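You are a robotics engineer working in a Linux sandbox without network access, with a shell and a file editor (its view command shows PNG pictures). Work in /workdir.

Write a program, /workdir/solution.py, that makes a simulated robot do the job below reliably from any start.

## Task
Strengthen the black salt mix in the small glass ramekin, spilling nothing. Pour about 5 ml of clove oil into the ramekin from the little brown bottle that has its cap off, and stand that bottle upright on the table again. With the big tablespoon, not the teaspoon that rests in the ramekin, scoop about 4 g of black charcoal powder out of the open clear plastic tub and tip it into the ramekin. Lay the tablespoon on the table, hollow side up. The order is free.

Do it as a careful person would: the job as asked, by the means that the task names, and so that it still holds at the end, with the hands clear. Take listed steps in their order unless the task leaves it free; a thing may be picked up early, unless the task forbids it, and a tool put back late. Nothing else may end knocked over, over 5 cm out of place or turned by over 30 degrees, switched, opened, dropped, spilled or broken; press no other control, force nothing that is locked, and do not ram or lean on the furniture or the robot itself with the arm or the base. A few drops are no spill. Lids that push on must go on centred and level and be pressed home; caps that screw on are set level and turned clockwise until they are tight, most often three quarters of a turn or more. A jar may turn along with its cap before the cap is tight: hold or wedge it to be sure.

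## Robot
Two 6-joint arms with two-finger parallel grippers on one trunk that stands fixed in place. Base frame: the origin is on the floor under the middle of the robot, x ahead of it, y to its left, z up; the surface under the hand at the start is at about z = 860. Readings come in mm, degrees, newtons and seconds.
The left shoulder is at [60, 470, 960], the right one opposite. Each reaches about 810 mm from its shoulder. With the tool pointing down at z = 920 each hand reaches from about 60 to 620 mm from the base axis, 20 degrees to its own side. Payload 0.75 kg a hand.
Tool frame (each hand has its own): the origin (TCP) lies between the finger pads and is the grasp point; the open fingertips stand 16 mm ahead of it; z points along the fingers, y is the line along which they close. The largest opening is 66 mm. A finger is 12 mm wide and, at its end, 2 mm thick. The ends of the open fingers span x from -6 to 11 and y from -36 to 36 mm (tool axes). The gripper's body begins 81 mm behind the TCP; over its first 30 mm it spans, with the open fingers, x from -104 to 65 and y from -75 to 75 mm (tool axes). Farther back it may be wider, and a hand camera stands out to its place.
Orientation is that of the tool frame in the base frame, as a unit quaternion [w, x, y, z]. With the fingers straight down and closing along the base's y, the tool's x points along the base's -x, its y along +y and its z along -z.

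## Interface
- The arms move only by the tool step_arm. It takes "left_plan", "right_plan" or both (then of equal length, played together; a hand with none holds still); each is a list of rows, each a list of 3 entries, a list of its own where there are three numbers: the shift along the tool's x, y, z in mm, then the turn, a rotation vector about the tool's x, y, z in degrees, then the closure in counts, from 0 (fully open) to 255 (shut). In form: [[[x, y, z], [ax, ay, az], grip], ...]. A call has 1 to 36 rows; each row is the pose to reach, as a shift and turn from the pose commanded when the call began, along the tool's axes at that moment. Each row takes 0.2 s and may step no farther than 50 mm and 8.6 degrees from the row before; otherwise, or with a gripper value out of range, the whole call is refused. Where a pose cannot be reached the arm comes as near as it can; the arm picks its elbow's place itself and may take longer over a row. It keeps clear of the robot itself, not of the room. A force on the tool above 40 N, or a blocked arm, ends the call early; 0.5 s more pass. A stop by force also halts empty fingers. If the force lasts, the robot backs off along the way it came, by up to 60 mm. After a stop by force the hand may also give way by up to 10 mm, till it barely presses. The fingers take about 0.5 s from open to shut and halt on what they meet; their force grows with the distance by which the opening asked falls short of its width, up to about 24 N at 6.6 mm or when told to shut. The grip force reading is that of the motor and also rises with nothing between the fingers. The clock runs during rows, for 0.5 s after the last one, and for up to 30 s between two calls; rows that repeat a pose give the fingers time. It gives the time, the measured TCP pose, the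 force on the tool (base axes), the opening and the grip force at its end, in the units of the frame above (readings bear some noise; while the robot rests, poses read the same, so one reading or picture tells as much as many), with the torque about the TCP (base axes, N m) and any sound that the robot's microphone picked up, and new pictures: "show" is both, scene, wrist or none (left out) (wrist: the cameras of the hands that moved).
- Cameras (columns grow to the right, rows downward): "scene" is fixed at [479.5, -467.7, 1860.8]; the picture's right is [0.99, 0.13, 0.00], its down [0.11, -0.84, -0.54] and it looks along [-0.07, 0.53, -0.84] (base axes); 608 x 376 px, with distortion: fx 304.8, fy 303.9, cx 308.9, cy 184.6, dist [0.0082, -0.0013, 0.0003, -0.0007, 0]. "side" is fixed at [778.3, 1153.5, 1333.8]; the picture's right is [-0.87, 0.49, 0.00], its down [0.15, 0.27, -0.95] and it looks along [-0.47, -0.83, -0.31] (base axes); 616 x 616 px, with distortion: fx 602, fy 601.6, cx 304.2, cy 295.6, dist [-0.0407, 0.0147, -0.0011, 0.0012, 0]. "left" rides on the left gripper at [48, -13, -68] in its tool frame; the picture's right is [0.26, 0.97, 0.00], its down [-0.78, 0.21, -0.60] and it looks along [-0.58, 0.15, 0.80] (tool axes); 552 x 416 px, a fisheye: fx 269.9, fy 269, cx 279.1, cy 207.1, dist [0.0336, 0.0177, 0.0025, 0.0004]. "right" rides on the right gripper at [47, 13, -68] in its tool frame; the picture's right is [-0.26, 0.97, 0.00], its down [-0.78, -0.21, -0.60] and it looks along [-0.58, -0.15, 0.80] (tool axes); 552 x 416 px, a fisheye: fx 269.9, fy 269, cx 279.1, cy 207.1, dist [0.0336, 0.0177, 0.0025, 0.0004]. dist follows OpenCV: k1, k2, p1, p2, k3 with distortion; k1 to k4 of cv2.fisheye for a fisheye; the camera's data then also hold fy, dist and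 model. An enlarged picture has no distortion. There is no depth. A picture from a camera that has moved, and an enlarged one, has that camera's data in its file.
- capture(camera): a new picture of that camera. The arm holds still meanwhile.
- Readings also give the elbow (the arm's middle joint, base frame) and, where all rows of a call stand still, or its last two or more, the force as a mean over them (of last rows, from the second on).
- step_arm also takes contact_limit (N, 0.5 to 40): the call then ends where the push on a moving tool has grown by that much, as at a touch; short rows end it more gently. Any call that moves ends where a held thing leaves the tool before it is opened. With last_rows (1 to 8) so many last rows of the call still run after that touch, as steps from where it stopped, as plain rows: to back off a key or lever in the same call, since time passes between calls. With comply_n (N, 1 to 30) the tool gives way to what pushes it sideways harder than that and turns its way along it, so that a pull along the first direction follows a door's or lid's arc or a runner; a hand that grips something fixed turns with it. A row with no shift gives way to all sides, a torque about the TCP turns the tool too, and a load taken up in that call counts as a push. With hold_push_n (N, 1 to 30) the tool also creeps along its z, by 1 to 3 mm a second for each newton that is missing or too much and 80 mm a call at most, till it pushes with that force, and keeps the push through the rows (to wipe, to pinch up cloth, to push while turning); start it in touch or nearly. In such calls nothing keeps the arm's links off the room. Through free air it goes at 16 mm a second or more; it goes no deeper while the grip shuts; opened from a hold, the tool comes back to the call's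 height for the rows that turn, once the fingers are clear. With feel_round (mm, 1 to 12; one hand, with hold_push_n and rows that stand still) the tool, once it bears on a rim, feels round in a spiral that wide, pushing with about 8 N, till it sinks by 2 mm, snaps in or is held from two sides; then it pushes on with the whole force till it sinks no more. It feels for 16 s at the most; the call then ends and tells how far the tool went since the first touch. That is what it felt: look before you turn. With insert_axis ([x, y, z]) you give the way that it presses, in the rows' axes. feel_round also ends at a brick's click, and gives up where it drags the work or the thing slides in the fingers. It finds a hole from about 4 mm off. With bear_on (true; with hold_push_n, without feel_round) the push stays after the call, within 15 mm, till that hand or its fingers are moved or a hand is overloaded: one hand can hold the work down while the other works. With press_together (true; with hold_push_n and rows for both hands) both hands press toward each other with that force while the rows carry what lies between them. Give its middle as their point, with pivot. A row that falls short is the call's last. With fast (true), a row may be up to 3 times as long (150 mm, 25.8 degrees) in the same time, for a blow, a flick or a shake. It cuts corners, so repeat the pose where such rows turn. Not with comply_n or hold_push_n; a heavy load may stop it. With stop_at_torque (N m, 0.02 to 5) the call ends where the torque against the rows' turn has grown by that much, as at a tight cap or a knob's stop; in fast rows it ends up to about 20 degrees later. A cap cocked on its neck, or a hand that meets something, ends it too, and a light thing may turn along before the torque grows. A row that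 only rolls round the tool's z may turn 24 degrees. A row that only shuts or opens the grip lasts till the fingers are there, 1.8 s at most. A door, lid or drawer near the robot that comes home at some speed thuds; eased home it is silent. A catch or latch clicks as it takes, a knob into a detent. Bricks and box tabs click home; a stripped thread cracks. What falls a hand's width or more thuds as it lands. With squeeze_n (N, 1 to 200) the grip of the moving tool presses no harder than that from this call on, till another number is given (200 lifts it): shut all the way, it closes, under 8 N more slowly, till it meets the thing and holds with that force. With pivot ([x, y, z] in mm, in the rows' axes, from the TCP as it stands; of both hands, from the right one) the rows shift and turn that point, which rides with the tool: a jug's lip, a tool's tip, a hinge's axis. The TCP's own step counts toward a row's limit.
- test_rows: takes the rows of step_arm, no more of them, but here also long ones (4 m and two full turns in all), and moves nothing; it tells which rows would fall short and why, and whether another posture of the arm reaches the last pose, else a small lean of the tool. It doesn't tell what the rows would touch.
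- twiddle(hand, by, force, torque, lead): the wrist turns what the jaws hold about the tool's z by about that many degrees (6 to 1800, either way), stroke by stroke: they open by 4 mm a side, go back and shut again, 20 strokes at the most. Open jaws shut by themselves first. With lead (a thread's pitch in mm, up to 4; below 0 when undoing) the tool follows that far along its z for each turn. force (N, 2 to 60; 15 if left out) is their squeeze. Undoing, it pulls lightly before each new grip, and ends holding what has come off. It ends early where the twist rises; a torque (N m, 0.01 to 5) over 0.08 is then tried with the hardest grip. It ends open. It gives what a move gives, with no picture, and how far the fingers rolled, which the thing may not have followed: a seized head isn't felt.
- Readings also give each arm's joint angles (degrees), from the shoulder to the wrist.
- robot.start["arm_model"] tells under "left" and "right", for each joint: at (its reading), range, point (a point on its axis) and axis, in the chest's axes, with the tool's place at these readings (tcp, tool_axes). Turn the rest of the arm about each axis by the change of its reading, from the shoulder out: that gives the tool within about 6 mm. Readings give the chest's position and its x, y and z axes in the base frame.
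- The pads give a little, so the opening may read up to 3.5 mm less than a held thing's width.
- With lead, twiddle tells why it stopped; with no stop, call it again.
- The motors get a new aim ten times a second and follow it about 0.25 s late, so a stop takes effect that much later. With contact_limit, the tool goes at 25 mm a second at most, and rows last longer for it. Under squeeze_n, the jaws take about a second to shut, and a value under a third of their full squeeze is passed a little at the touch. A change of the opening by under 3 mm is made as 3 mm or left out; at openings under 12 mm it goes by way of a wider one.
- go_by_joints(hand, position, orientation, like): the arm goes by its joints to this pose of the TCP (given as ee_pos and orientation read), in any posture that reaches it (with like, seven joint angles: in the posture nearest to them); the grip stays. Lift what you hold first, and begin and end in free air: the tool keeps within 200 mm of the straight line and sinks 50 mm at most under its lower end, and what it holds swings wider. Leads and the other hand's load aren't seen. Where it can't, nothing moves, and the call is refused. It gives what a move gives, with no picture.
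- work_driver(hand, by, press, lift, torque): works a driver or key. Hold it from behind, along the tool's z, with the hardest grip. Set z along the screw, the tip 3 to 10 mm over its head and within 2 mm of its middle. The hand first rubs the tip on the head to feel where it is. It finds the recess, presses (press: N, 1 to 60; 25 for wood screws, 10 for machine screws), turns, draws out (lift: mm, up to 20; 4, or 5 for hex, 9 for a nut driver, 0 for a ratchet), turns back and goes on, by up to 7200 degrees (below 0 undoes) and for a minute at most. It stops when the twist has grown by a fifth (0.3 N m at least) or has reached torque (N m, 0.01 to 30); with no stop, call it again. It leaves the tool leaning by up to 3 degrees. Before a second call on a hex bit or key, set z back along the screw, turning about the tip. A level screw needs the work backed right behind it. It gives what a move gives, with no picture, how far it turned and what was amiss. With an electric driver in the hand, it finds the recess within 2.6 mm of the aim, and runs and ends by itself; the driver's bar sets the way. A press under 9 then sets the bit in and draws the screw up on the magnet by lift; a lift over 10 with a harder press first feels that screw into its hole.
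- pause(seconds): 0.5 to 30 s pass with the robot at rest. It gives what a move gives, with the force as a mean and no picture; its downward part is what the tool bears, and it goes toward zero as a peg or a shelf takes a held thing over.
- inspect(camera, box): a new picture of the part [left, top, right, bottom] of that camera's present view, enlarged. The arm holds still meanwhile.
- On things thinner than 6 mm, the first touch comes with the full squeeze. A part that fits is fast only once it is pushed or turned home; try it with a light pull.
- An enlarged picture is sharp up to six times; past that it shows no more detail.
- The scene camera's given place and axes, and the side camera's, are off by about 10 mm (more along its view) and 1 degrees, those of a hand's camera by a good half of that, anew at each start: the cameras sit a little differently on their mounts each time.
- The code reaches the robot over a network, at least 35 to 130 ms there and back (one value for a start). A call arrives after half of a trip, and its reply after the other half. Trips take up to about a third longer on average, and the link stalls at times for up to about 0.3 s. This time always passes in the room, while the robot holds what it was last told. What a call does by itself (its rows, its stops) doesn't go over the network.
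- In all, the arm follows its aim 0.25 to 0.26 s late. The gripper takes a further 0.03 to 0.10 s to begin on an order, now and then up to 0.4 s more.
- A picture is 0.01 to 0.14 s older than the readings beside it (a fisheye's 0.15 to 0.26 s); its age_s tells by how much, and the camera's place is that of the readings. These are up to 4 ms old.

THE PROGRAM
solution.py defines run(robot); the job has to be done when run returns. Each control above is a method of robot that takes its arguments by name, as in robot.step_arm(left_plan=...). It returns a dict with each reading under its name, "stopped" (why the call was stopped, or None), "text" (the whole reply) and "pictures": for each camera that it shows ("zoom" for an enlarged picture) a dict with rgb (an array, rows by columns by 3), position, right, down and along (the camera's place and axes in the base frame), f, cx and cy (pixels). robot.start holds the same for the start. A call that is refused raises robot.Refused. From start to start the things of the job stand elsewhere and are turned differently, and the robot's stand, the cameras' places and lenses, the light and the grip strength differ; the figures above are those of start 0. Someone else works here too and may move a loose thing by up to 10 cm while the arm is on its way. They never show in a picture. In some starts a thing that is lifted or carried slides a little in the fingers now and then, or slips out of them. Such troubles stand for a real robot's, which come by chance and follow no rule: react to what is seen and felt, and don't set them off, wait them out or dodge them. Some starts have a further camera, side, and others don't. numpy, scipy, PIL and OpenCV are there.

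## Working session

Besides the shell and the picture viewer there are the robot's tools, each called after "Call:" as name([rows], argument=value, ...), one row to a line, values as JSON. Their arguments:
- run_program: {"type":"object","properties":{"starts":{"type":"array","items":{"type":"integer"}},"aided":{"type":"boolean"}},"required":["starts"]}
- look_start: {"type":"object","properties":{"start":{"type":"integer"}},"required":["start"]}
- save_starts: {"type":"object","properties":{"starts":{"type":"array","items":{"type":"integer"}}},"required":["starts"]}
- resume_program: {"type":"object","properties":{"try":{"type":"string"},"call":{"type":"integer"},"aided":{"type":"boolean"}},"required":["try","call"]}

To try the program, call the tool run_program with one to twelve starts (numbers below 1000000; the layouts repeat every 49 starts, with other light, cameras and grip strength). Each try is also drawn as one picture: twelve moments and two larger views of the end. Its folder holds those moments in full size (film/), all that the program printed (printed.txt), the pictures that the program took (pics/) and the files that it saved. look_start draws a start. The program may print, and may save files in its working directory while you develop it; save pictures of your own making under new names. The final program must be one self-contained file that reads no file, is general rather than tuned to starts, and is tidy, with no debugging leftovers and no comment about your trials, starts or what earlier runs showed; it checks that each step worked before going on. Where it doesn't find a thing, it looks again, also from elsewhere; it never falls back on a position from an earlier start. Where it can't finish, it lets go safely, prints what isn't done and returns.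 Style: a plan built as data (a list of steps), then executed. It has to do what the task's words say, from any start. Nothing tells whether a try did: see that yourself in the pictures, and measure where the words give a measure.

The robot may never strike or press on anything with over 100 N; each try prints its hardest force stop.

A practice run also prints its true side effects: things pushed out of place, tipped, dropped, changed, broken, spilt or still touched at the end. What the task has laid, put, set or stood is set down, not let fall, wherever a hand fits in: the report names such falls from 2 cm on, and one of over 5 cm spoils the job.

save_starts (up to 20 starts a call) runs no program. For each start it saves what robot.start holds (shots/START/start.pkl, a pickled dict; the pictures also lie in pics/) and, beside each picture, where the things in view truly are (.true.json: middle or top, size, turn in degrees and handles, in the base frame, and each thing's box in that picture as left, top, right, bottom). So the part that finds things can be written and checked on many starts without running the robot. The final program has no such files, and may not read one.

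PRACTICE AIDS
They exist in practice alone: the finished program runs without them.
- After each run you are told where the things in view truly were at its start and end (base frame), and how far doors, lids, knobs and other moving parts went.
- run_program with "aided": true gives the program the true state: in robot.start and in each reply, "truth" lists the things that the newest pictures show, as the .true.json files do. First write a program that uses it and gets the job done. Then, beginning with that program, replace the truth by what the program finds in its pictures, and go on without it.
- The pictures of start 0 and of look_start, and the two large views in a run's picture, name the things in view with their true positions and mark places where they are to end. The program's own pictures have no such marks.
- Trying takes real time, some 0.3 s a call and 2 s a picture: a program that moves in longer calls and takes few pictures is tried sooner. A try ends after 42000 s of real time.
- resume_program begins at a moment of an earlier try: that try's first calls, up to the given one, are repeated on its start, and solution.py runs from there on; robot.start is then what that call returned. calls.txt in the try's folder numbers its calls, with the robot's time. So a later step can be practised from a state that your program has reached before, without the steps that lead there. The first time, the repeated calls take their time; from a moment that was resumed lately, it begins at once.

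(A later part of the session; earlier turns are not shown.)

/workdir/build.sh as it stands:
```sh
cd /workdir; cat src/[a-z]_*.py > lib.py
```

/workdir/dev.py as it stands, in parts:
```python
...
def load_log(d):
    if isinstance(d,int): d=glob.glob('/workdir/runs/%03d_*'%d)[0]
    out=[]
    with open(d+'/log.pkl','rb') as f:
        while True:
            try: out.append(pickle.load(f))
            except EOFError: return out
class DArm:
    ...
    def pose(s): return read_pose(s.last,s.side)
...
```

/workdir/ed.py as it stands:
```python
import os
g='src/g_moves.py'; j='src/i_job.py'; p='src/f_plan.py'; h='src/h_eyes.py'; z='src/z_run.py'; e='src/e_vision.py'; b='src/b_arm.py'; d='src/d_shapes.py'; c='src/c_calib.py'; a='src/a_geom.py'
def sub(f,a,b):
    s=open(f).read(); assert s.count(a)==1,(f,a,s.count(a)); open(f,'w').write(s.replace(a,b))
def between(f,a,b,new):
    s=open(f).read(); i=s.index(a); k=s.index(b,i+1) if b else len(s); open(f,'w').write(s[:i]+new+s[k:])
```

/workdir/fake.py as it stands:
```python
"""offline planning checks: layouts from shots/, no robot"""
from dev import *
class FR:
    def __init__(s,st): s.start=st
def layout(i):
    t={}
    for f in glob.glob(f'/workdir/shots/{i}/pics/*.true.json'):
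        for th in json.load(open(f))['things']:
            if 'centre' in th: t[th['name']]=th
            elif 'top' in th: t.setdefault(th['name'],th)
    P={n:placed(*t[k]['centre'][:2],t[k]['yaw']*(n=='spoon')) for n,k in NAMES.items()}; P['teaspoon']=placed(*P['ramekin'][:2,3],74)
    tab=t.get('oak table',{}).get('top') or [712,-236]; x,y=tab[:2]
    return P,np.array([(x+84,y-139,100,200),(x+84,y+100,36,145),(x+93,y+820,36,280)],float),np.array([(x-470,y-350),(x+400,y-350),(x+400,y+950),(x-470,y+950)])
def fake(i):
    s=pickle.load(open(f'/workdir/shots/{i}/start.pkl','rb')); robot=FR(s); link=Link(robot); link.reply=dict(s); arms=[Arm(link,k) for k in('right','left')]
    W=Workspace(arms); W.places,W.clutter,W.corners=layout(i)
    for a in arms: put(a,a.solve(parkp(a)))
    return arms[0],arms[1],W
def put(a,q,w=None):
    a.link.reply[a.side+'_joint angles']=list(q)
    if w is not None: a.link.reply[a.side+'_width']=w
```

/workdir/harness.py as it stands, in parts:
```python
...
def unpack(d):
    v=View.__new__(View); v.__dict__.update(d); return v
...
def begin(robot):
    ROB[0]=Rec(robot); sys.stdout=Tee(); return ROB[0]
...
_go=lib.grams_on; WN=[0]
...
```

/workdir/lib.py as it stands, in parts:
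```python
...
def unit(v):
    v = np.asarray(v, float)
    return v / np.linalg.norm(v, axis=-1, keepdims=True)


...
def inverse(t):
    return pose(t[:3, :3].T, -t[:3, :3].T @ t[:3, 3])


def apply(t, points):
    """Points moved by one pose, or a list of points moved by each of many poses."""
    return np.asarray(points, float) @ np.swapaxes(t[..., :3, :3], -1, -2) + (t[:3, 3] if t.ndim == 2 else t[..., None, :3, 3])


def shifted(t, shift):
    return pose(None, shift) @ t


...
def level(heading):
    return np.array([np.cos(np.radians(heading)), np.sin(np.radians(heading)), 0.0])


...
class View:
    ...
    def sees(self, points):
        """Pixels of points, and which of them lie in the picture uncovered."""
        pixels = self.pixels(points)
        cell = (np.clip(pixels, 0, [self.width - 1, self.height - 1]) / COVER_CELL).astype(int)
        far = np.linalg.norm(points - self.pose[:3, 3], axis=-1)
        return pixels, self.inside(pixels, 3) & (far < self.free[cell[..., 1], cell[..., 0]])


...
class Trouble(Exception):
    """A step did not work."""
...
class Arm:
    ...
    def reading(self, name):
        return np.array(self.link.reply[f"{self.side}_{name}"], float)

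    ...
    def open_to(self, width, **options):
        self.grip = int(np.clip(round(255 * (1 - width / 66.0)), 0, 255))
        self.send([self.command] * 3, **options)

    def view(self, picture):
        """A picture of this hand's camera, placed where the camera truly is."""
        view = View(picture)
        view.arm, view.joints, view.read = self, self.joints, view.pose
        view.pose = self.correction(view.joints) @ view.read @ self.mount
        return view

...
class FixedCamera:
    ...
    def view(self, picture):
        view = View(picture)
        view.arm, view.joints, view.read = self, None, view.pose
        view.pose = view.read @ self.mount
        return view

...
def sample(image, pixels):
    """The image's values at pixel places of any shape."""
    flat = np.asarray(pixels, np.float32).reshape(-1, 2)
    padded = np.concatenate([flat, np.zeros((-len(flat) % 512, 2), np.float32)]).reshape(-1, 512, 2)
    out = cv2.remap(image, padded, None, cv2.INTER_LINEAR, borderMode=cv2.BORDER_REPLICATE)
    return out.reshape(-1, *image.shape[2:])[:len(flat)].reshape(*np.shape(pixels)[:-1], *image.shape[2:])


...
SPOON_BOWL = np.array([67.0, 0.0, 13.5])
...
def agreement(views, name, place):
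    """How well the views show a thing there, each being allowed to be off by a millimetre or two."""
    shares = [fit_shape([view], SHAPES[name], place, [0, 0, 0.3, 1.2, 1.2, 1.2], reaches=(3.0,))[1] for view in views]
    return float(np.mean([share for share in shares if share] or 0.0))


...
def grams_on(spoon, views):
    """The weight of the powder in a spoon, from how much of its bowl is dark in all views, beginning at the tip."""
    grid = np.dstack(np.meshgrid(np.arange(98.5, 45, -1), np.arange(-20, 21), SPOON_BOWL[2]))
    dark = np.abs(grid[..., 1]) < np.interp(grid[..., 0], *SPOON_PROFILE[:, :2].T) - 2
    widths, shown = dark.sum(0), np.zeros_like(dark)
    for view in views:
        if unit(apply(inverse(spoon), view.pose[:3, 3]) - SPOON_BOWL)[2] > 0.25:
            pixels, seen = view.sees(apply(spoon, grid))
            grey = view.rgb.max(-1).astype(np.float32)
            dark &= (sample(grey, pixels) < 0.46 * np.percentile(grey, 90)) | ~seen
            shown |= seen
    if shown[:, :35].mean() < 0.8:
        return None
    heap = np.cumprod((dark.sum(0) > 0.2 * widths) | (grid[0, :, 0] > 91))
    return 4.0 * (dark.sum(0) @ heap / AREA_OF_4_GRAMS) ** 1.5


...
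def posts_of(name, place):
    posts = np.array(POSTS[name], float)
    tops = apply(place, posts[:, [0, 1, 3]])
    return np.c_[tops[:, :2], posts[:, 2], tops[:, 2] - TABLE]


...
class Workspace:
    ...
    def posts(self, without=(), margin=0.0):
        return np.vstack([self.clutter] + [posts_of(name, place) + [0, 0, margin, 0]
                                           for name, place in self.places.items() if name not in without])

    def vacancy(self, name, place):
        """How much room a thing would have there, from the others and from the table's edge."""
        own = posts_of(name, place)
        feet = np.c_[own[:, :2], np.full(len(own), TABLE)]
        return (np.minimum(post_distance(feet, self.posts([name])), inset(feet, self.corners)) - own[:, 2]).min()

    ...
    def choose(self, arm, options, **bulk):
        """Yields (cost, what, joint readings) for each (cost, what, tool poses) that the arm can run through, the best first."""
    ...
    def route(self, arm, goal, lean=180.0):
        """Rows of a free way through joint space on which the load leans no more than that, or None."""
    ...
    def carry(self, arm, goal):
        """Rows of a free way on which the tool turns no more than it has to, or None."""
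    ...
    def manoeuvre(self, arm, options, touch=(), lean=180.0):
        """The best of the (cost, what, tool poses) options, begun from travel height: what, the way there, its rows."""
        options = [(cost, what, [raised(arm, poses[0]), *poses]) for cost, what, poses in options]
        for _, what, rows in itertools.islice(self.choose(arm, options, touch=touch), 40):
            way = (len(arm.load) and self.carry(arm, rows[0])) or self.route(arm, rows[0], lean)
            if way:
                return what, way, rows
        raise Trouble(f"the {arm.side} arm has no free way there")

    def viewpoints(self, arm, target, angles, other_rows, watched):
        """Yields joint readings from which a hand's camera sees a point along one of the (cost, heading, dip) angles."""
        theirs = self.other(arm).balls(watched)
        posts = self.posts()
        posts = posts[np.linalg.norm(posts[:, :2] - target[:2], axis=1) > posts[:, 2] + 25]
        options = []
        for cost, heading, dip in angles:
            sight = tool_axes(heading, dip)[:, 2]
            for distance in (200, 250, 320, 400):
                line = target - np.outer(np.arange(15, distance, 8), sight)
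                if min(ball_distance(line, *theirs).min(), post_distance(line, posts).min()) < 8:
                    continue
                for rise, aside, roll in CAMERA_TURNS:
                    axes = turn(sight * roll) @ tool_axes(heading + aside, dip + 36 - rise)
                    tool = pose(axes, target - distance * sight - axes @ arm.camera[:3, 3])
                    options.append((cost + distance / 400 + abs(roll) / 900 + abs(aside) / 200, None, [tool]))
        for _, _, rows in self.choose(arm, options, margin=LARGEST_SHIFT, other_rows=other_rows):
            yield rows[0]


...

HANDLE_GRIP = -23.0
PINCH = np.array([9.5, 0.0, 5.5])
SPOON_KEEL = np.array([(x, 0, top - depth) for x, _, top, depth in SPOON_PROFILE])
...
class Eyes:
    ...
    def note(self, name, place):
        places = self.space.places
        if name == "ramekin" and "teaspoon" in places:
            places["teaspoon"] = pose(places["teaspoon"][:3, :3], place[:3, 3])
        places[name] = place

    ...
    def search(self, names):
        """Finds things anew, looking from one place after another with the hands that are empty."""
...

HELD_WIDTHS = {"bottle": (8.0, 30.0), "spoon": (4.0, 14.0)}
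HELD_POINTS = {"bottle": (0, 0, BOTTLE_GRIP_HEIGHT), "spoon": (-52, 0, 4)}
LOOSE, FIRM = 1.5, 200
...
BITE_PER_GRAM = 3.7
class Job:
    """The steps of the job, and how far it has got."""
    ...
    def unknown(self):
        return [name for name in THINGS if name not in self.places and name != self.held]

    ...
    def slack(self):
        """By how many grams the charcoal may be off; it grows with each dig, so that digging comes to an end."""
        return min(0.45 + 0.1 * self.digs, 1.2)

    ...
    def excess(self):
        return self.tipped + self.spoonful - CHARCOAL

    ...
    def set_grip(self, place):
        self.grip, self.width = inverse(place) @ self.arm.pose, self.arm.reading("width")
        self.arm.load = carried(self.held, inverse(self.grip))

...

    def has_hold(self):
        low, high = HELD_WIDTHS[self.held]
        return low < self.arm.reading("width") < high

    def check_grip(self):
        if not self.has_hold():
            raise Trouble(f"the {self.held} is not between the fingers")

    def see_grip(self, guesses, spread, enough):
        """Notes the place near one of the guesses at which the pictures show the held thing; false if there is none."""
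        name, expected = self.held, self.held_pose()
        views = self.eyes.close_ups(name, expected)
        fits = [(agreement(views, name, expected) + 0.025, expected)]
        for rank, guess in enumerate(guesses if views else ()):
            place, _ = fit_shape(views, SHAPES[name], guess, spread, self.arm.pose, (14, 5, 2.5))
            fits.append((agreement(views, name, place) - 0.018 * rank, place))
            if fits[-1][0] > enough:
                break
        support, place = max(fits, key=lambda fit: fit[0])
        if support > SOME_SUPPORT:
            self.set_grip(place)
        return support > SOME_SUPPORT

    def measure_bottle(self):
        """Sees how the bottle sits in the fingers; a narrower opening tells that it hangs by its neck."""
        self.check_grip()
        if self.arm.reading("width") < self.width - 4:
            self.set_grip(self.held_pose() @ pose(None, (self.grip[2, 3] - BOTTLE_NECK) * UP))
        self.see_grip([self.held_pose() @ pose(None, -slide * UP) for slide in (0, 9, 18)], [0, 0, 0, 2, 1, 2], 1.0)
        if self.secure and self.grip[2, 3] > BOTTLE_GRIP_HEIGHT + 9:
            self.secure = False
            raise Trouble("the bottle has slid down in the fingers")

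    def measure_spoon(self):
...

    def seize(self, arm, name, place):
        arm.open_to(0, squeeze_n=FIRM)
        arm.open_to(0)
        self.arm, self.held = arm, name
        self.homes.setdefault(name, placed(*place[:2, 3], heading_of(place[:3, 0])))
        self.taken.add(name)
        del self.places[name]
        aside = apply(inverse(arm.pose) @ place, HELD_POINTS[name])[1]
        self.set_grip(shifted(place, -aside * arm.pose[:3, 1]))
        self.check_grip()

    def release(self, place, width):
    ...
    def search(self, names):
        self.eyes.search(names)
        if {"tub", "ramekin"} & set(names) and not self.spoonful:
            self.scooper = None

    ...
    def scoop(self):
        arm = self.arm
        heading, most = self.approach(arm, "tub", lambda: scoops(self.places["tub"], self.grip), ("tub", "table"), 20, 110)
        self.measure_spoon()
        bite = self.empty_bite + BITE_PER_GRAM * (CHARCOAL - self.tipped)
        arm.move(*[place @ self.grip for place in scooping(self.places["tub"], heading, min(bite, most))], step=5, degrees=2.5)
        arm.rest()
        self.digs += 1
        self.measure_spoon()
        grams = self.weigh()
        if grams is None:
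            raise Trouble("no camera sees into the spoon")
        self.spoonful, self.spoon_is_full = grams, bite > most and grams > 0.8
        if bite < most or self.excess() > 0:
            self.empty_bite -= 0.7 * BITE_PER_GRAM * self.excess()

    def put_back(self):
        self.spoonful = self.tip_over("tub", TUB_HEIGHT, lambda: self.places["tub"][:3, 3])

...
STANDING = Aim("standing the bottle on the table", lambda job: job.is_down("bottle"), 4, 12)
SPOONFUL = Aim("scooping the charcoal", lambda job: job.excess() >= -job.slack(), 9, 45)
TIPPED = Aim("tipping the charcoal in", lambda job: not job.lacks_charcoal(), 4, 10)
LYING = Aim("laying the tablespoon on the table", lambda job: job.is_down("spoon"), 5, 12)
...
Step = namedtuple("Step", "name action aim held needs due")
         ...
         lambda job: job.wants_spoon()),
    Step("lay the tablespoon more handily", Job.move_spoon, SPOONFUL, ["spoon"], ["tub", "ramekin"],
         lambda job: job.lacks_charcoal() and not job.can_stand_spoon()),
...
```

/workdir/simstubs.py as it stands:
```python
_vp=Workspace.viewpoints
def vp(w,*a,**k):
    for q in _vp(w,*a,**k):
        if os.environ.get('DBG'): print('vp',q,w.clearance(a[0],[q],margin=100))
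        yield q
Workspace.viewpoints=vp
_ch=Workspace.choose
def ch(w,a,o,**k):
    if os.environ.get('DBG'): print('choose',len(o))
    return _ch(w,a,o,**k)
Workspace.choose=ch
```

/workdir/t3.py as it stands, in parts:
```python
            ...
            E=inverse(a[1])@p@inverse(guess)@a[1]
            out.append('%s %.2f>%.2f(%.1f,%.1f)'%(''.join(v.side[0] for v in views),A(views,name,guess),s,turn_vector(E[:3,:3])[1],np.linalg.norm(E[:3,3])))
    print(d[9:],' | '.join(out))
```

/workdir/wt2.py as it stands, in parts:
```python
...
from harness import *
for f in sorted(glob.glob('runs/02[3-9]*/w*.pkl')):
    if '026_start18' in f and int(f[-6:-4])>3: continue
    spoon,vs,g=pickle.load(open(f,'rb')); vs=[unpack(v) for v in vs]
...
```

```bash
cd /workdir; cp -r src src_026; cat > e1.py <<'E'
from ed import *
sub(g,"HANDLE_GRIP = -23.0\nPINCH = np.array([9.5, 0.0, 5.5])","HANDLE_GRIP = -34.0\nPINCH = np.array([9.3, 0.0, 7.3])")
between(p,"        for _, what, rows in itertools.islice(self.choose(arm, options, touch=touch), 40):","    def viewpoints",'''        least, best = np.inf, None
        for cost, what, rows in itertools.islice(self.choose(arm, options, touch=touch), 40):
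            if cost > least:
                break
            if way := (len(arm.load) and self.carry(arm, rows[0])) or self.route(arm, rows[0], lean):
                straight_wrist = len(arm.load) and np.abs(way)[:, 5].min() < 10
                if not straight_wrist:
                    return what, way, rows
                least, best = min(least, cost + 1.0), best or (what, way, rows)
        if not best:
            raise Trouble(f"the {arm.side} arm has no free way there")
        return best

''')
sub(j,'HELD_WIDTHS = {"bottle": (8.0, 30.0), "spoon": (4.0, 14.0)}','GRASP_WIDTHS = {"bottle": (18.0, 30.0), "spoon": (6.0, 14.0)}\nEMPTY_WIDTH = 0.8')
between(j,"    def has_hold(self):","    def check_grip",'''    def has_hold(self):
        return self.arm.reading("width") > EMPTY_WIDTH

    def spoon_on_edge(self):
        """Whether the handle has rolled over, so that the fingers hold it by its flat faces."""
        return self.arm.reading("width") < 4

''')
sub(j,"fits = [(agreement(views, name, expected) + 0.025, expected)]","fits = [(agreement(views, name, expected) + (0.025 if len(views) > 1 else 0.1), expected)]")
sub(j,'''        self.check_grip()
        tool = self.arm.pose
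''','''        self.check_grip()
        if self.spoon_on_edge():
            if self.width > 4:
                self.width = self.arm.reading("width")
                raise Trouble("the spoon has rolled over in the fingers")
            return
        tool = self.arm.pose
''')
between(j,"    def seize(self","        self.arm, self.held = arm, name",'''    def seize(self, arm, name, place):
        opening, (low, high) = arm.reading("width"), GRASP_WIDTHS[name]
        arm.open_to(0, squeeze_n=FIRM)
        arm.open_to(0)
        if not low < arm.reading("width") < high:
            arm.open_to(opening)
            raise Trouble(f"the fingers have no proper hold of the {name}")
''')
sub(j,'''        self.set_grip(shifted(place, -aside * arm.pose[:3, 1]))
        self.check_grip()
''','''        self.set_grip(shifted(place, -aside * arm.pose[:3, 1]))
''')
sub(z,'''    Step("lay the tablespoon more handily",''','''    Step("lay the tablespoon down to take it afresh", Job.lay_spoon, LYING, ["spoon"], [],
         lambda job: job.spoon_on_edge()),
    Step("lay the tablespoon more handily",''')
sub(e,'''            grey = view.rgb.max(-1).astype(np.float32)
            dark &= (sample(grey, pixels) < 0.46 * np.percentile(grey, 90)) | ~seen
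''','''            grey = view.rgb.max(-1).astype(np.float32)
            shades = sample(grey, pixels)
            dark &= (shades < max(0.46 * np.percentile(grey, 90), 0.68 * np.median(shades[12:29, -10:]))) | ~seen
''')
E
python e1.py; sh build.sh
export OMP_NUM_THREADS=1; cat > wt3.py <<'E'
import glob,harness
from harness import *
o=[]
for f in sorted(glob.glob('runs/02[3-9]*/w*.pkl')):
    if '026_start18' in f and int(f[-6:-4])>6: continue
    spoon,vs,g=pickle.load(open(f,'rb')); vs=[unpack(v) for v in vs]
    n=harness._go(spoon,vs)
    if g is not None and abs(n-g)>0.08: o.append('%s %.2f>%.2f'%(f[5:-4].replace('start',''),g,n))
print('; '.join(o))
E
python wt3.py; python - <<'E'
from dev import *
for d in ('021_start4','021_start15','021_start25','022_start34'):
    L=load_log('runs/'+d); print(d,sorted({r[s+'_width'] for n,k,r in L for s in('left','right') if s+'_width' in r and r[s+'_width']<3}))
E
```

```text
023_11/w01 2.65>2.81; 023_11/w02 3.38>3.75; 023_15/w03 3.42>3.60; 023_15/w04 0.05>0.34; 023_22/w01 2.98>3.35; 023_22/w02 3.97>4.19; 023_30/w01 3.57>3.66; 023_4/w01 2.38>2.46; 023_4/w02 5.51>5.60; 023_4/w04 4.33>4.46; 026_13/w04 4.68>4.87; 026_15/w01 5.03>5.14; 026_18/w01 0.01>3.19; 026_18/w02 0.00>4.46; 026_18/w03 0.00>4.33; 026_18/w04 0.00>4.42; 026_18/w05 0.01>5.27; 026_18/w06 0.01>4.61; 026_25/w02 3.30>4.46; 026_25/w03 5.54>6.40; 026_25/w04 0.00>1.98; 026_25/w05 4.79>5.07; 026_28/w03 2.19>3.38; 026_28/w04 4.93>5.17; 026_28/w06 3.60>3.82; 026_3/w01 2.82>3.15; 026_3/w02 4.66>5.37; 026_3/w04 3.30>3.42; 026_32/w01 7.05>7.55; 026_32/w03 1.87>2.31; 026_32/w04 4.00>4.35; 026_9/w01 3.78>3.97
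021_start4 [0.0]
021_start15 [0.0]
021_start25 [0.0]
022_start34 [0.0]
```

```bash
cd /workdir; export OMP_NUM_THREADS=1; cat > wt4.py <<'E'
import glob,harness,sys
from harness import *
def tile(f):
    spoon,vs,g=pickle.load(open(f,'rb')); vs=[unpack(v) for v in vs]
    grid = np.dstack(np.meshgrid(np.arange(104, 40, -1/3), np.arange(-24, 24,1/3), SPOON_BOWL[2]))
    ims=[]
    for v in vs:
        d=unit(apply(inverse(spoon), v.pose[:3, 3]) - SPOON_BOWL)
        px,seen=v.sees(apply(spoon,grid)); im=cv2.remap(v.rgb,px[...,0].astype('f4'),px[...,1].astype('f4'),cv2.INTER_LINEAR)[...,::-1].copy()
        cv2.putText(im,'%s %s'%(v.side[0],d.round(1)),(2,140),0,0.35,(0,255,255)); ims.append(im)
    while len(ims)<2: ims.append(ims[0]*0)
    im=np.hstack(ims); cv2.putText(im,'%s %.1f'%(f[5:-4].replace('start',''),g),(2,12),0,0.45,(0,255,0)); return im
fs=['runs/'+x.replace('_','_start')+'.pkl' for x in sys.argv[1:]]
T=[tile(f) for f in fs]
while len(T)%4: T.append(T[0]*0)
cv2.imwrite('/tmp/m.jpg',np.vstack([np.hstack(T[i:i+4]) for i in range(0,len(T),4)]))
E
python wt4.py 026_25/w01 026_25/w02 026_25/w03 026_25/w04 026_28/w01 026_28/w03 026_28/w04 026_28/w06 026_3/w01 026_3/w02 026_3/w04 026_9/w01 026_32/w01 026_32/w03 026_32/w04 026_7/w01 026_13/w01 026_13/w04 026_15/w03 026_17/w01 026_23/w03 026_34/w05 026_18/w01 026_18/w02
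```

```text
(no output)
```

View /tmp/m.jpg

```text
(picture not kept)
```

```bash
cd /workdir; export OMP_NUM_THREADS=1; cat > e2.py <<'E'
from ed import *
sub(e,'''            shades = sample(grey, pixels)
            dark &= (shades < max(0.46 * np.percentile(grey, 90), 0.68 * np.median(shades[12:29, -10:]))) | ~seen
''','''            shades = sample(grey, pixels)
            tip, heel = np.percentile(shades[14:27, 4:13], 65), np.median(shades[12:29, -10:])
            lightest = max(0.46 * np.percentile(grey, 90), 0.68 * heel)
            dark &= (shades < min(1.4 * tip, lightest) * (tip < lightest)) | ~seen
''')
sub(e,'''        if unit(apply(inverse(spoon), view.pose[:3, 3]) - SPOON_BOWL)[2] > 0.25:
            pixels, seen = view.sees(apply(spoon, grid))
''','''        pixels, seen = view.sees(apply(spoon, grid))
        if unit(apply(inverse(spoon), view.pose[:3, 3]) - SPOON_BOWL)[2] > 0.25 and seen[20, 8]:
''')
E
python e2.py; sh build.sh; python wt3.py
```

```text
023_11/w02 3.38>3.75; 023_12/w01 3.23>3.12; 023_12/w02 4.48>3.13; 023_13/w01 6.04>5.36; 023_13/w03 4.02>3.66; 023_15/w01 7.30>7.06; 023_15/w03 3.42>3.33; 023_22/w01 2.98>3.30; 023_30/w01 3.57>3.43; 023_6/w01 6.29>3.35; 023_6/w04 5.45>3.79; 023_6/w06 3.78>2.22; 024_13/w01 5.15>5.03; 026_13/w02 6.50>5.79; 026_13/w04 4.68>2.83; 026_15/w01 5.03>4.88; 026_17/w01 3.72>3.59; 026_18/w01 0.01>3.19; 026_18/w02 0.00>4.36; 026_18/w03 0.00>4.26; 026_18/w04 0.00>4.29; 026_18/w05 0.01>5.20; 026_18/w06 0.01>4.34; 026_23/w01 6.80>6.63; 026_23/w03 4.09>2.28; 026_28/w01 6.03>5.65; 026_28/w03 2.19>2.03; 026_28/w04 4.93>3.15; 026_28/w06 3.60>2.32; 026_3/w01 2.82>2.65; 026_3/w02 4.66>4.55; 026_3/w04 3.30>3.06; 026_32/w01 7.05>5.38; 026_32/w03 1.87>1.76; 026_32/w04 4.00>3.56; 026_34/w01 6.10>5.92; 026_34/w03 5.08>4.98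; 026_34/w05 4.07>3.95; 026_9/w01 3.78>3.63
```

```bash
cd /workdir; export OMP_NUM_THREADS=1; cat > e3.py <<'E'
from ed import *
between(e,"    for view in views:\n        pixels, seen = view.sees(apply(spoon, grid))","    if shown[:, :35]",'''    for view in views:
        pixels, seen = view.sees(apply(spoon, grid))
        grey = view.rgb.max(-1).astype(np.float32)
        shades = sample(grey, pixels)
        # Before a dark background the camera brightens the powder too; the bare steel behind it then sets the limit.
        limit = max(0.46 * np.percentile(grey, 90), np.median(shades[12:29, -10:]) - 80)
        if limit > 80 and unit(apply(inverse(spoon), view.pose[:3, 3]) - SPOON_BOWL)[2] > 0.25:
            dark &= (shades < limit) | ~seen
            shown |= seen
''')
sub(j,"return min(0.45 + 0.1 * self.digs, 1.2)","return np.clip(0.1 * self.digs, 0.55, 1.2)")
sub(j,'''        if bite < most or self.excess() > 0:
            self.empty_bite -= 0.7 * BITE_PER_GRAM * self.excess()
''','''        if bite < most or self.excess() > 0:
            self.empty_bite -= max(0.75 / self.digs, 0.35) * BITE_PER_GRAM * self.excess()
        if grams < 0.3:
            raise Trouble("the spoon has come up empty")
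''')
sub(z,"job.excess() >= -job.slack(), 9, 45)","job.excess() >= -job.slack(), 9, 36)")
E
python e3.py; sh build.sh; python wt3.py
cat > solution.py <<'E'
import sys; sys.path.insert(0,'/workdir')
import os, re, harness, lib
from lib import *
def run(robot):
    """calibration: pour / tip on the bare table so that the report gives the amounts"""
    n=int(re.search(r'start(\d+)',os.getcwd())[1]); oil=n in (0,5,10,19,21,26); state={'n':0,'sum':0}
    def fake_ramekin(job):
        if 'real' in state: return
        P=job.places; real=state['real']=P['ramekin']; sp=job.space
        spots=[shifted(real,r*level(a)) for r in range(90,260,15) for a in range(0,360,15)]
        ok=[s for s in spots if sp.vacancy('ramekin',s)>30 and 330<s[0,3]<520]
        s=ok[0]; extra=np.vstack([posts_of('ramekin',real),posts_of('teaspoon',P['teaspoon'])]); posts=sp.posts
        sp.posts=lambda *a,**k: np.vstack([posts(*a,**k),extra])
        job.eyes.note('ramekin',s); st=job.eyes.stayed
        job.eyes.stayed=lambda name,cameras=None: True if name=='ramekin' else st(name,cameras)
        print('dump at',s[:3,3].round())
    att=lib.attempt
    def attempt(job,name,action):
        if not job.unknown():
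            fake_ramekin(job)
            if oil: job.tipped=4.0
            else: job.poured=True
        r=att(job,name,action)
        if not oil and name.startswith('tip') and job.tipped>3 :
            state['n']+=1; state['sum']+=job.tipped; print('tipped',round(job.tipped,2),'sum',round(state['sum'],2),'digs',job.digs)
            if state['n']<2: job.tipped=0.0; job.digs=min(job.digs,1)
        return r
    lib.attempt=attempt
    lib.run(harness.begin(robot))
E
python sim.py 3 7 2>&1 | tail -3
```

```text
026_18/w01 0.01>3.18; 026_18/w02 0.00>4.38; 026_18/w03 0.00>4.32; 026_18/w04 0.00>4.30; 026_18/w05 0.01>5.23; 026_18/w06 0.01>4.53; 026_25/w02 3.30>3.49; 026_25/w03 5.54>5.75; 026_28/w04 4.93>5.08; 026_9/w01 3.78>3.87
3 L75,40 L10,1,0,9 L(430,266,75) R54,54,15 R96,17 R96,27 R90,45,115,8 R(253,-359,105),54 | 237s cpu 5
7 L27,40 L20,1,-28,9 L(562,279,27) R114,114,0 R(480,-400,-100),42 R54,33,15 R-6,17 R-6,27 R20,25,-125,8 R(480,-360,-80),54 | 267s cpu 9
```

Call:
run_program(starts=[0,5,10,19,21,26,7,28,18,2,8,14])

```text
start 0: the program ran to its end; ended at 199 s after 140 calls; force stops 0; side effects: spilled 5 ml or g; something was spilt; picture: runs/027_start0/film.png
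truly, at the start (base frame, mm): clove oil bottle middle [541.0, 445.0, 890.0], turned -84.0 degrees; glass ramekin middle [500.0, 171.0, 879.0], turned -90.0 degrees; oak table top [712.0, -236.0, 860.0], turned -89.0 degrees; tablespoon middle [579.0, -240.0, 869.0], turned -91.0 degrees; charcoal tub middle [413.0, 19.0, 902.0], turned 37.0 degrees; teaspoon middle [512.0, 207.0, 897.0], turned -106.0 degrees
truly, at the end (base frame, mm): clove oil bottle middle [542.0, 446.0, 890.0], turned -82.0 degrees; glass ramekin middle [500.0, 171.0, 879.0], turned -90.0 degrees; oak table top [712.0, -236.0, 860.0], turned -89.0 degrees; tablespoon middle [579.0, -240.0, 869.0], turned -91.0 degrees; charcoal tub middle [413.0, 19.0, 902.0], turned 37.0 degrees; teaspoon middle [512.0, 207.0, 897.0], turned -106.0 degrees
truly, parts that move: cauldron handle turns from 0 (shut) to 207 (open) degrees: -0 at the start, -0 to -0 on the way, -0 at the end
dump at [428. 220. 860.]
Done, with about 4.0 g of charcoal.

start 5: the program ran to its end; ended at 133 s after 109 calls; force stops 0; side effects: none; picture: runs/027_start5/film.png
truly, at the start (base frame, mm): clove oil bottle middle [451.0, 366.0, 890.0], turned 22.0 degrees; glass ramekin middle [450.0, 226.0, 879.0], turned -90.0 degrees; tablespoon middle [538.0, -172.0, 869.0], turned 99.0 degrees; charcoal tub middle [330.0, 127.0, 902.0], turned -108.0 degrees; teaspoon middle [462.0, 262.0, 897.0], turned -106.0 degrees
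truly, at the end (base frame, mm): clove oil bottle middle [451.0, 366.0, 890.0], turned 22.0 degrees; glass ramekin middle [450.0, 226.0, 879.0], turned -90.0 degrees; tablespoon middle [538.0, -172.0, 869.0], turned 99.0 degrees; charcoal tub middle [330.0, 127.0, 902.0], turned -108.0 degrees; teaspoon middle [462.0, 262.0, 897.0], turned -106.0 degrees
truly, parts that move: cauldron handle turns from 0 (shut) to 207 (open) degrees: -0 at the start, -0 to -0 on the way, -0 at the end; grinder head turns from 0 (shut) to 360 (open) degrees: 0 at the start, 0 to 0 on the way, 0 at the end
dump at [388. 291. 860.]
Could not take the open bottle: the left arm has no free way there
Could not take the open bottle: the left arm has no free way there
Could not take the open bottle: the left arm has no free way there
Could not take the open bottle: the left arm has no free way there
Could not take the open bottle: the left arm has no free way there
Could not take the open bottle: the left arm has no free way there
Not done: pouring the clove oil

start 10: the program ran to its end; ended at 244 s after 197 calls; force stops 0; side effects: spilled 5 ml or g; something was spilt; picture: runs/027_start10/film.png
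truly, at the start (base frame, mm): clove oil bottle middle [483.0, 369.0, 890.0], turned -9.0 degrees; glass ramekin middle [500.0, 130.0, 879.0], turned -90.0 degrees; oak table top [712.0, -236.0, 860.0], turned -89.0 degrees; tablespoon middle [457.0, -235.0, 869.0], turned -155.0 degrees; charcoal tub middle [493.0, -53.0, 902.0], turned 179.0 degrees; teaspoon middle [512.0, 166.0, 897.0], turned -106.0 degrees
truly, at the end (base frame, mm): clove oil bottle middle [484.0, 368.0, 890.0], turned -8.0 degrees; glass ramekin middle [500.0, 130.0, 879.0], turned -90.0 degrees; oak table top [712.0, -236.0, 860.0], turned -89.0 degrees; tablespoon middle [457.0, -235.0, 869.0], turned -155.0 degrees; charcoal tub middle [493.0, -53.0, 902.0], turned 179.0 degrees
truly, parts that move: cauldron handle turns from 0 (shut) to 207 (open) degrees: -0 at the start, -0 to -0 on the way, -0 at the end
dump at [446. 188. 860.]
Could not take the open bottle: the left arm stopped: stopped in row 6 (left hand): the held thing left the tool; the commanded pose is now the measured one
Could not pour the clove oil: the bottle has slid down in the fingers
Done, with about 4.0 g of charcoal.

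start 19: the program ran to its end; ended at 196 s after 139 calls; force stops 0; side effects: spilled 6 ml or g; something was spilt; picture: runs/027_start19/film.png
truly, at the start (base frame, mm): clove oil bottle middle [382.0, 342.0, 890.0], turned -65.0 degrees; glass ramekin middle [461.0, 100.0, 879.0], turned -90.0 degrees; oak table top [712.0, -186.0, 860.0], turned -89.0 degrees; tablespoon middle [410.0, -137.0, 869.0], turned -91.0 degrees; charcoal tub middle [572.0, -48.0, 902.0], turned -138.0 degrees; teaspoon middle [473.0, 136.0, 897.0], turned -106.0 degrees
truly, at the end (base frame, mm): clove oil bottle middle [382.0, 343.0, 890.0], turned -71.0 degrees; glass ramekin middle [461.0, 100.0, 879.0], turned -90.0 degrees; oak table top [712.0, -186.0, 860.0], turned -89.0 degrees; tablespoon middle [410.0, -137.0, 869.0], turned -91.0 degrees; charcoal tub middle [572.0, -48.0, 902.0], turned -138.0 degrees
truly, parts that move: cauldron handle turns from 0 (shut) to 207 (open) degrees: -0 at the start, -0 to -0 on the way, -0 at the end
dump at [394. 168. 860.]
Done, with about 4.0 g of charcoal.

start 21: the program ran to its end; ended at 188 s after 142 calls; force stops 0; side effects: spilled 5 ml or g; something was spilt; picture: runs/027_start21/film.png
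truly, at the start (base frame, mm): clove oil bottle middle [596.0, 439.0, 890.0], turned 27.0 degrees; glass ramekin middle [450.0, 208.0, 879.0], turned -90.0 degrees; tablespoon middle [406.0, -83.0, 869.0], turned 20.0 degrees; charcoal tub middle [330.0, 55.0, 902.0], turned -90.0 degrees; teaspoon middle [462.0, 244.0, 897.0], turned -106.0 degrees
truly, at the end (base frame, mm): clove oil bottle middle [598.0, 439.0, 890.0], turned 25.0 degrees; glass ramekin middle [450.0, 208.0, 879.0], turned -90.0 degrees; oak table top [662.0, -236.0, 860.0], turned -89.0 degrees; tablespoon middle [406.0, -83.0, 869.0], turned 20.0 degrees; charcoal tub middle [330.0, 55.0, 902.0], turned -90.0 degrees; teaspoon middle [462.0, 244.0, 897.0], turned -106.0 degrees
truly, parts that move: cauldron handle turns from 0 (shut) to 207 (open) degrees: -0 at the start, -0 to -0 on the way, -0 at the end; grinder head turns from 0 (shut) to 360 (open) degrees: 0 at the start, 0 to 0 on the way, 0 at the end
dump at [371. 256. 860.]
Done, with about 4.0 g of charcoal.

start 26: the program ran to its end; ended at 191 s after 139 calls; force stops 0; side effects: spilled 5 ml or g; something was spilt; picture: runs/027_start26/film.png
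truly, at the start (base frame, mm): clove oil bottle middle [503.0, 69.0, 890.0], turned 49.0 degrees; glass ramekin middle [420.0, 0.0, 879.0], turned -90.0 degrees; oak table top [712.0, -286.0, 860.0], turned -89.0 degrees; tablespoon middle [413.0, -432.0, 869.0], turned -60.0 degrees; charcoal tub middle [456.0, -176.0, 902.0], turned -144.0 degrees; teaspoon middle [432.0, 36.0, 897.0], turned -106.0 degrees; olive oil cap middle [805.0, 534.0, 1129.0], turned 30.0 degrees; olive oil bottle middle [805.0, 534.0, 998.0], turned 30.0 degrees
truly, at the end (base frame, mm): clove oil bottle middle [504.0, 69.0, 890.0], turned 55.0 degrees; glass ramekin middle [420.0, 0.0, 879.0], turned -90.0 degrees; oak table top [712.0, -286.0, 860.0], turned -89.0 degrees; tablespoon middle [413.0, -432.0, 869.0], turned -60.0 degrees; charcoal tub middle [456.0, -176.0, 902.0], turned -144.0 degrees
truly, parts that move: cauldron handle turns from 0 (shut) to 207 (open) degrees: -0 at the start, -0 to -0 on the way, -0 at the end; grinder head turns from 0 (shut) to 360 (open) degrees: 0 at the start, 0 to 0 on the way, 0 at the end
dump at [343.  51. 860.]
Done, with about 4.0 g of charcoal.

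start 7: the program ran to its end; ended at 511 s after 369 calls; force stops 0; side effects: spilled 8 ml or g; something was spilt; picture: runs/027_start7/film.png
truly, at the start (base frame, mm): clove oil bottle middle [562.0, 279.0, 890.0], turned 18.0 degrees; glass ramekin middle [497.0, 50.0, 879.0], turned -90.0 degrees; oak table top [762.0, -236.0, 860.0], turned -89.0 degrees; tablespoon middle [498.0, -379.0, 869.0], turned -152.0 degrees; charcoal tub middle [597.0, -149.0, 902.0], turned -27.0 degrees; teaspoon middle [509.0, 86.0, 897.0], turned -106.0 degrees
truly, at the end (base frame, mm): clove oil bottle middle [562.0, 279.0, 890.0], turned 18.0 degrees; glass ramekin middle [497.0, 50.0, 879.0], turned -90.0 degrees; oak table top [762.0, -236.0, 860.0], turned -89.0 degrees; tablespoon middle [475.0, -404.0, 869.0], turned -81.0 degrees; charcoal tub middle [591.0, -148.0, 902.0], turned -22.0 degrees
truly, parts that move: cauldron handle turns from 0 (shut) to 207 (open) degrees: -0 at the start, -0 to -0 on the way, -0 at the end; grinder head turns from 0 (shut) to 360 (open) degrees: 0 at the start, 0 to 0 on the way, 0 at the end
dump at [419. 100. 860.]
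tipped 4.51 sum 4.51 digs 2
tipped 3.83 sum 8.34 digs 4
Done, with about 3.8 g of charcoal.

start 28: the program ran to its end; ended at 530 s after 426 calls; force stops 0; side effects: spilled 7 ml or g; something was spilt; picture: runs/027_start28/film.png
truly, at the start (base frame, mm): clove oil bottle middle [589.0, 349.0, 890.0], turned 106.0 degrees; glass ramekin middle [550.0, 217.0, 879.0], turned -90.0 degrees; oak table top [762.0, -186.0, 860.0], turned -89.0 degrees; tablespoon middle [465.0, -198.0, 869.0], turned 175.0 degrees; charcoal tub middle [496.0, 13.0, 902.0], turned 164.0 degrees; teaspoon middle [562.0, 253.0, 897.0], turned -106.0 degrees
truly, at the end (base frame, mm): clove oil bottle middle [591.0, 349.0, 890.0], turned 107.0 degrees; glass ramekin middle [550.0, 217.0, 879.0], turned -90.0 degrees; oak table top [762.0, -186.0, 860.0], turned -89.0 degrees; tablespoon middle [526.0, -200.0, 869.0], turned 99.0 degrees; charcoal tub middle [496.0, 11.0, 902.0], turned 165.0 degrees; teaspoon middle [562.0, 254.0, 897.0], turned -106.0 degrees
truly, parts that move: cauldron handle turns from 0 (shut) to 207 (open) degrees: -0 at the start, -0 to -0 on the way, -0 at the end; grinder head turns from 0 (shut) to 360 (open) degrees: 0 at the start, 0 to 0 on the way, 0 at the end
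dump at [484. 279. 860.]
Could not take the tablespoon: the spoon is not where it should be
tipped 4.37 sum 4.37 digs 2
tipped 4.18 sum 8.55 digs 5
Done, with about 4.2 g of charcoal.

start 18: the program ran to its end; ended at 392 s after 292 calls; force stops 0; side effects: spilled 8 ml or g; something was spilt; picture: runs/027_start18/film.png
truly, at the start (base frame, mm): clove oil bottle middle [489.0, 250.0, 890.0], turned 160.0 degrees; glass ramekin middle [403.0, 50.0, 879.0], turned -90.0 degrees; oak table top [712.0, -236.0, 860.0], turned -89.0 degrees; tablespoon middle [517.0, -256.0, 869.0], turned -63.0 degrees; charcoal tub middle [312.0, -67.0, 902.0], turned 3.0 degrees; teaspoon middle [415.0, 86.0, 897.0], turned -106.0 degrees
truly, at the end (base frame, mm): clove oil bottle middle [490.0, 250.0, 890.0], turned 161.0 degrees; glass ramekin middle [403.0, 50.0, 879.0], turned -90.0 degrees; oak table top [712.0, -236.0, 860.0], turned -89.0 degrees; tablespoon middle [521.0, -284.0, 869.0], turned -60.0 degrees; charcoal tub middle [309.0, -66.0, 902.0], turned 4.0 degrees
truly, parts that move: cauldron handle turns from 0 (shut) to 207 (open) degrees: -0 at the start, -0 to -0 on the way, -0 at the end; grinder head turns from 0 (shut) to 360 (open) degrees: 0 at the start, 0 to 0 on the way, 0 at the end
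dump at [491.  54. 860.]
tipped 3.92 sum 3.92 digs 1
tipped 3.92 sum 7.84 digs 4
Done, with about 3.9 g of charcoal.

start 2: the program ran to its end; ended at 422 s after 318 calls; force stops 0; side effects: spilled 7 ml or g; something was spilt; picture: runs/027_start2/film.png
truly, at the start (base frame, mm): clove oil bottle middle [228.0, 107.0, 890.0], turned -34.0 degrees; glass ramekin middle [283.0, 0.0, 879.0], turned -90.0 degrees; oak table top [662.0, -286.0, 860.0], turned -89.0 degrees; tablespoon middle [309.0, -287.0, 869.0], turned 170.0 degrees; charcoal tub middle [376.0, -127.0, 902.0], turned -124.0 degrees; teaspoon middle [295.0, 36.0, 897.0], turned -106.0 degrees
truly, at the end (base frame, mm): clove oil bottle middle [241.0, 122.0, 890.0], turned -33.0 degrees; glass ramekin middle [283.0, 0.0, 879.0], turned -90.0 degrees; oak table top [662.0, -286.0, 860.0], turned -89.0 degrees; tablespoon middle [362.0, -277.0, 869.0], turned 140.0 degrees; charcoal tub middle [377.0, -129.0, 902.0], turned -124.0 degrees
truly, parts that move: cauldron handle turns from 0 (shut) to 207 (open) degrees: -0 at the start, -0 to -0 on the way, -0 at the end; grinder head turns from 0 (shut) to 360 (open) degrees: 0 at the start, 0 to 0 on the way, 0 at the end
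dump at [376.  -3. 860.]
Could not take the tablespoon: the spoon is not where it should be
tipped 3.72 sum 3.72 digs 1
tipped 3.53 sum 7.25 digs 3
Done, with about 3.5 g of charcoal.

start 8: the program ran to its end; ended at 622 s after 626 calls; force stops 0; side effects: spilled 7 ml or g; something was spilt; picture: runs/027_start8/film.png
truly, at the start (base frame, mm): clove oil bottle middle [576.0, 297.0, 890.0], turned -154.0 degrees; glass ramekin middle [500.0, 54.0, 879.0], turned -90.0 degrees; oak table top [712.0, -186.0, 860.0], turned -89.0 degrees; tablespoon middle [521.0, -372.0, 869.0], turned -60.0 degrees; charcoal tub middle [399.0, -159.0, 902.0], turned -87.0 degrees; teaspoon middle [512.0, 90.0, 897.0], turned -106.0 degrees
truly, at the end (base frame, mm): clove oil bottle middle [576.0, 297.0, 890.0], turned -155.0 degrees; glass ramekin middle [500.0, 54.0, 879.0], turned -90.0 degrees; oak table top [712.0, -186.0, 860.0], turned -89.0 degrees; tablespoon middle [512.0, -377.0, 869.0], turned -70.0 degrees; charcoal tub middle [395.0, -156.0, 902.0], turned -85.0 degrees
truly, parts that move: cauldron handle turns from 0 (shut) to 207 (open) degrees: -0 at the start, -0 to -0 on the way, -0 at the end
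dump at [424.  99. 860.]
Could not take the tablespoon: the right arm stopped: stopped in row 6 (right hand): the held thing left the tool; the commanded pose is now the measured one
tipped 4.23 sum 4.23 digs 1
tipped 3.67 sum 7.9 digs 2
Could not lay the tablespoon on the table: the right arm stopped: stopped in row 15 (right hand): the held thing left the tool; the commanded pose is now the measured one
Could not take the tablespoon: the right arm stopped: stopped in row 6 (right hand): the held thing left the tool; the commanded pose is now the measured one
Could not take the tablespoon: the spoon is not where it should be
Could not take the tablespoon: the spoon is not where it should be
Could not take the tablespoon: the spoon is not where it should be
Could not take the tablespoon: the spoon is not where it should be
Could not take the tablespoon: the spoon is not where it should be
Could not take the tablespoon: the spoon is not where it should be
Could not take the tablespoon: the spoon is not where it should be
Not done: laying the tablespoon on the table

start 14: the program ran to its end; ended at 435 s after 323 calls; force stops 0; side effects: spilled 8 ml or g; something was spilt; picture: runs/027_start14/film.png
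truly, at the start (base frame, mm): clove oil bottle middle [455.0, 245.0, 890.0], turned -93.0 degrees; glass ramekin middle [500.0, 93.0, 879.0], turned -90.0 degrees; oak table top [712.0, -236.0, 860.0], turned -89.0 degrees; tablespoon middle [559.0, -223.0, 869.0], turned -118.0 degrees; charcoal tub middle [441.0, -61.0, 902.0], turned 178.0 degrees; teaspoon middle [512.0, 129.0, 897.0], turned -106.0 degrees
truly, at the end (base frame, mm): clove oil bottle middle [457.0, 285.0, 890.0], turned -95.0 degrees; glass ramekin middle [500.0, 93.0, 879.0], turned -90.0 degrees; oak table top [712.0, -236.0, 860.0], turned -89.0 degrees; tablespoon middle [560.0, -245.0, 869.0], turned -19.0 degrees; charcoal tub middle [439.0, -62.0, 902.0], turned 176.0 degrees
truly, parts that move: cauldron handle turns from 0 (shut) to 207 (open) degrees: -0 at the start, -0 to -0 on the way, -0 at the end
dump at [421. 143. 860.]
tipped 4.06 sum 4.06 digs 2
tipped 3.72 sum 7.77 digs 3
Done, with about 3.7 g of charcoal.
```

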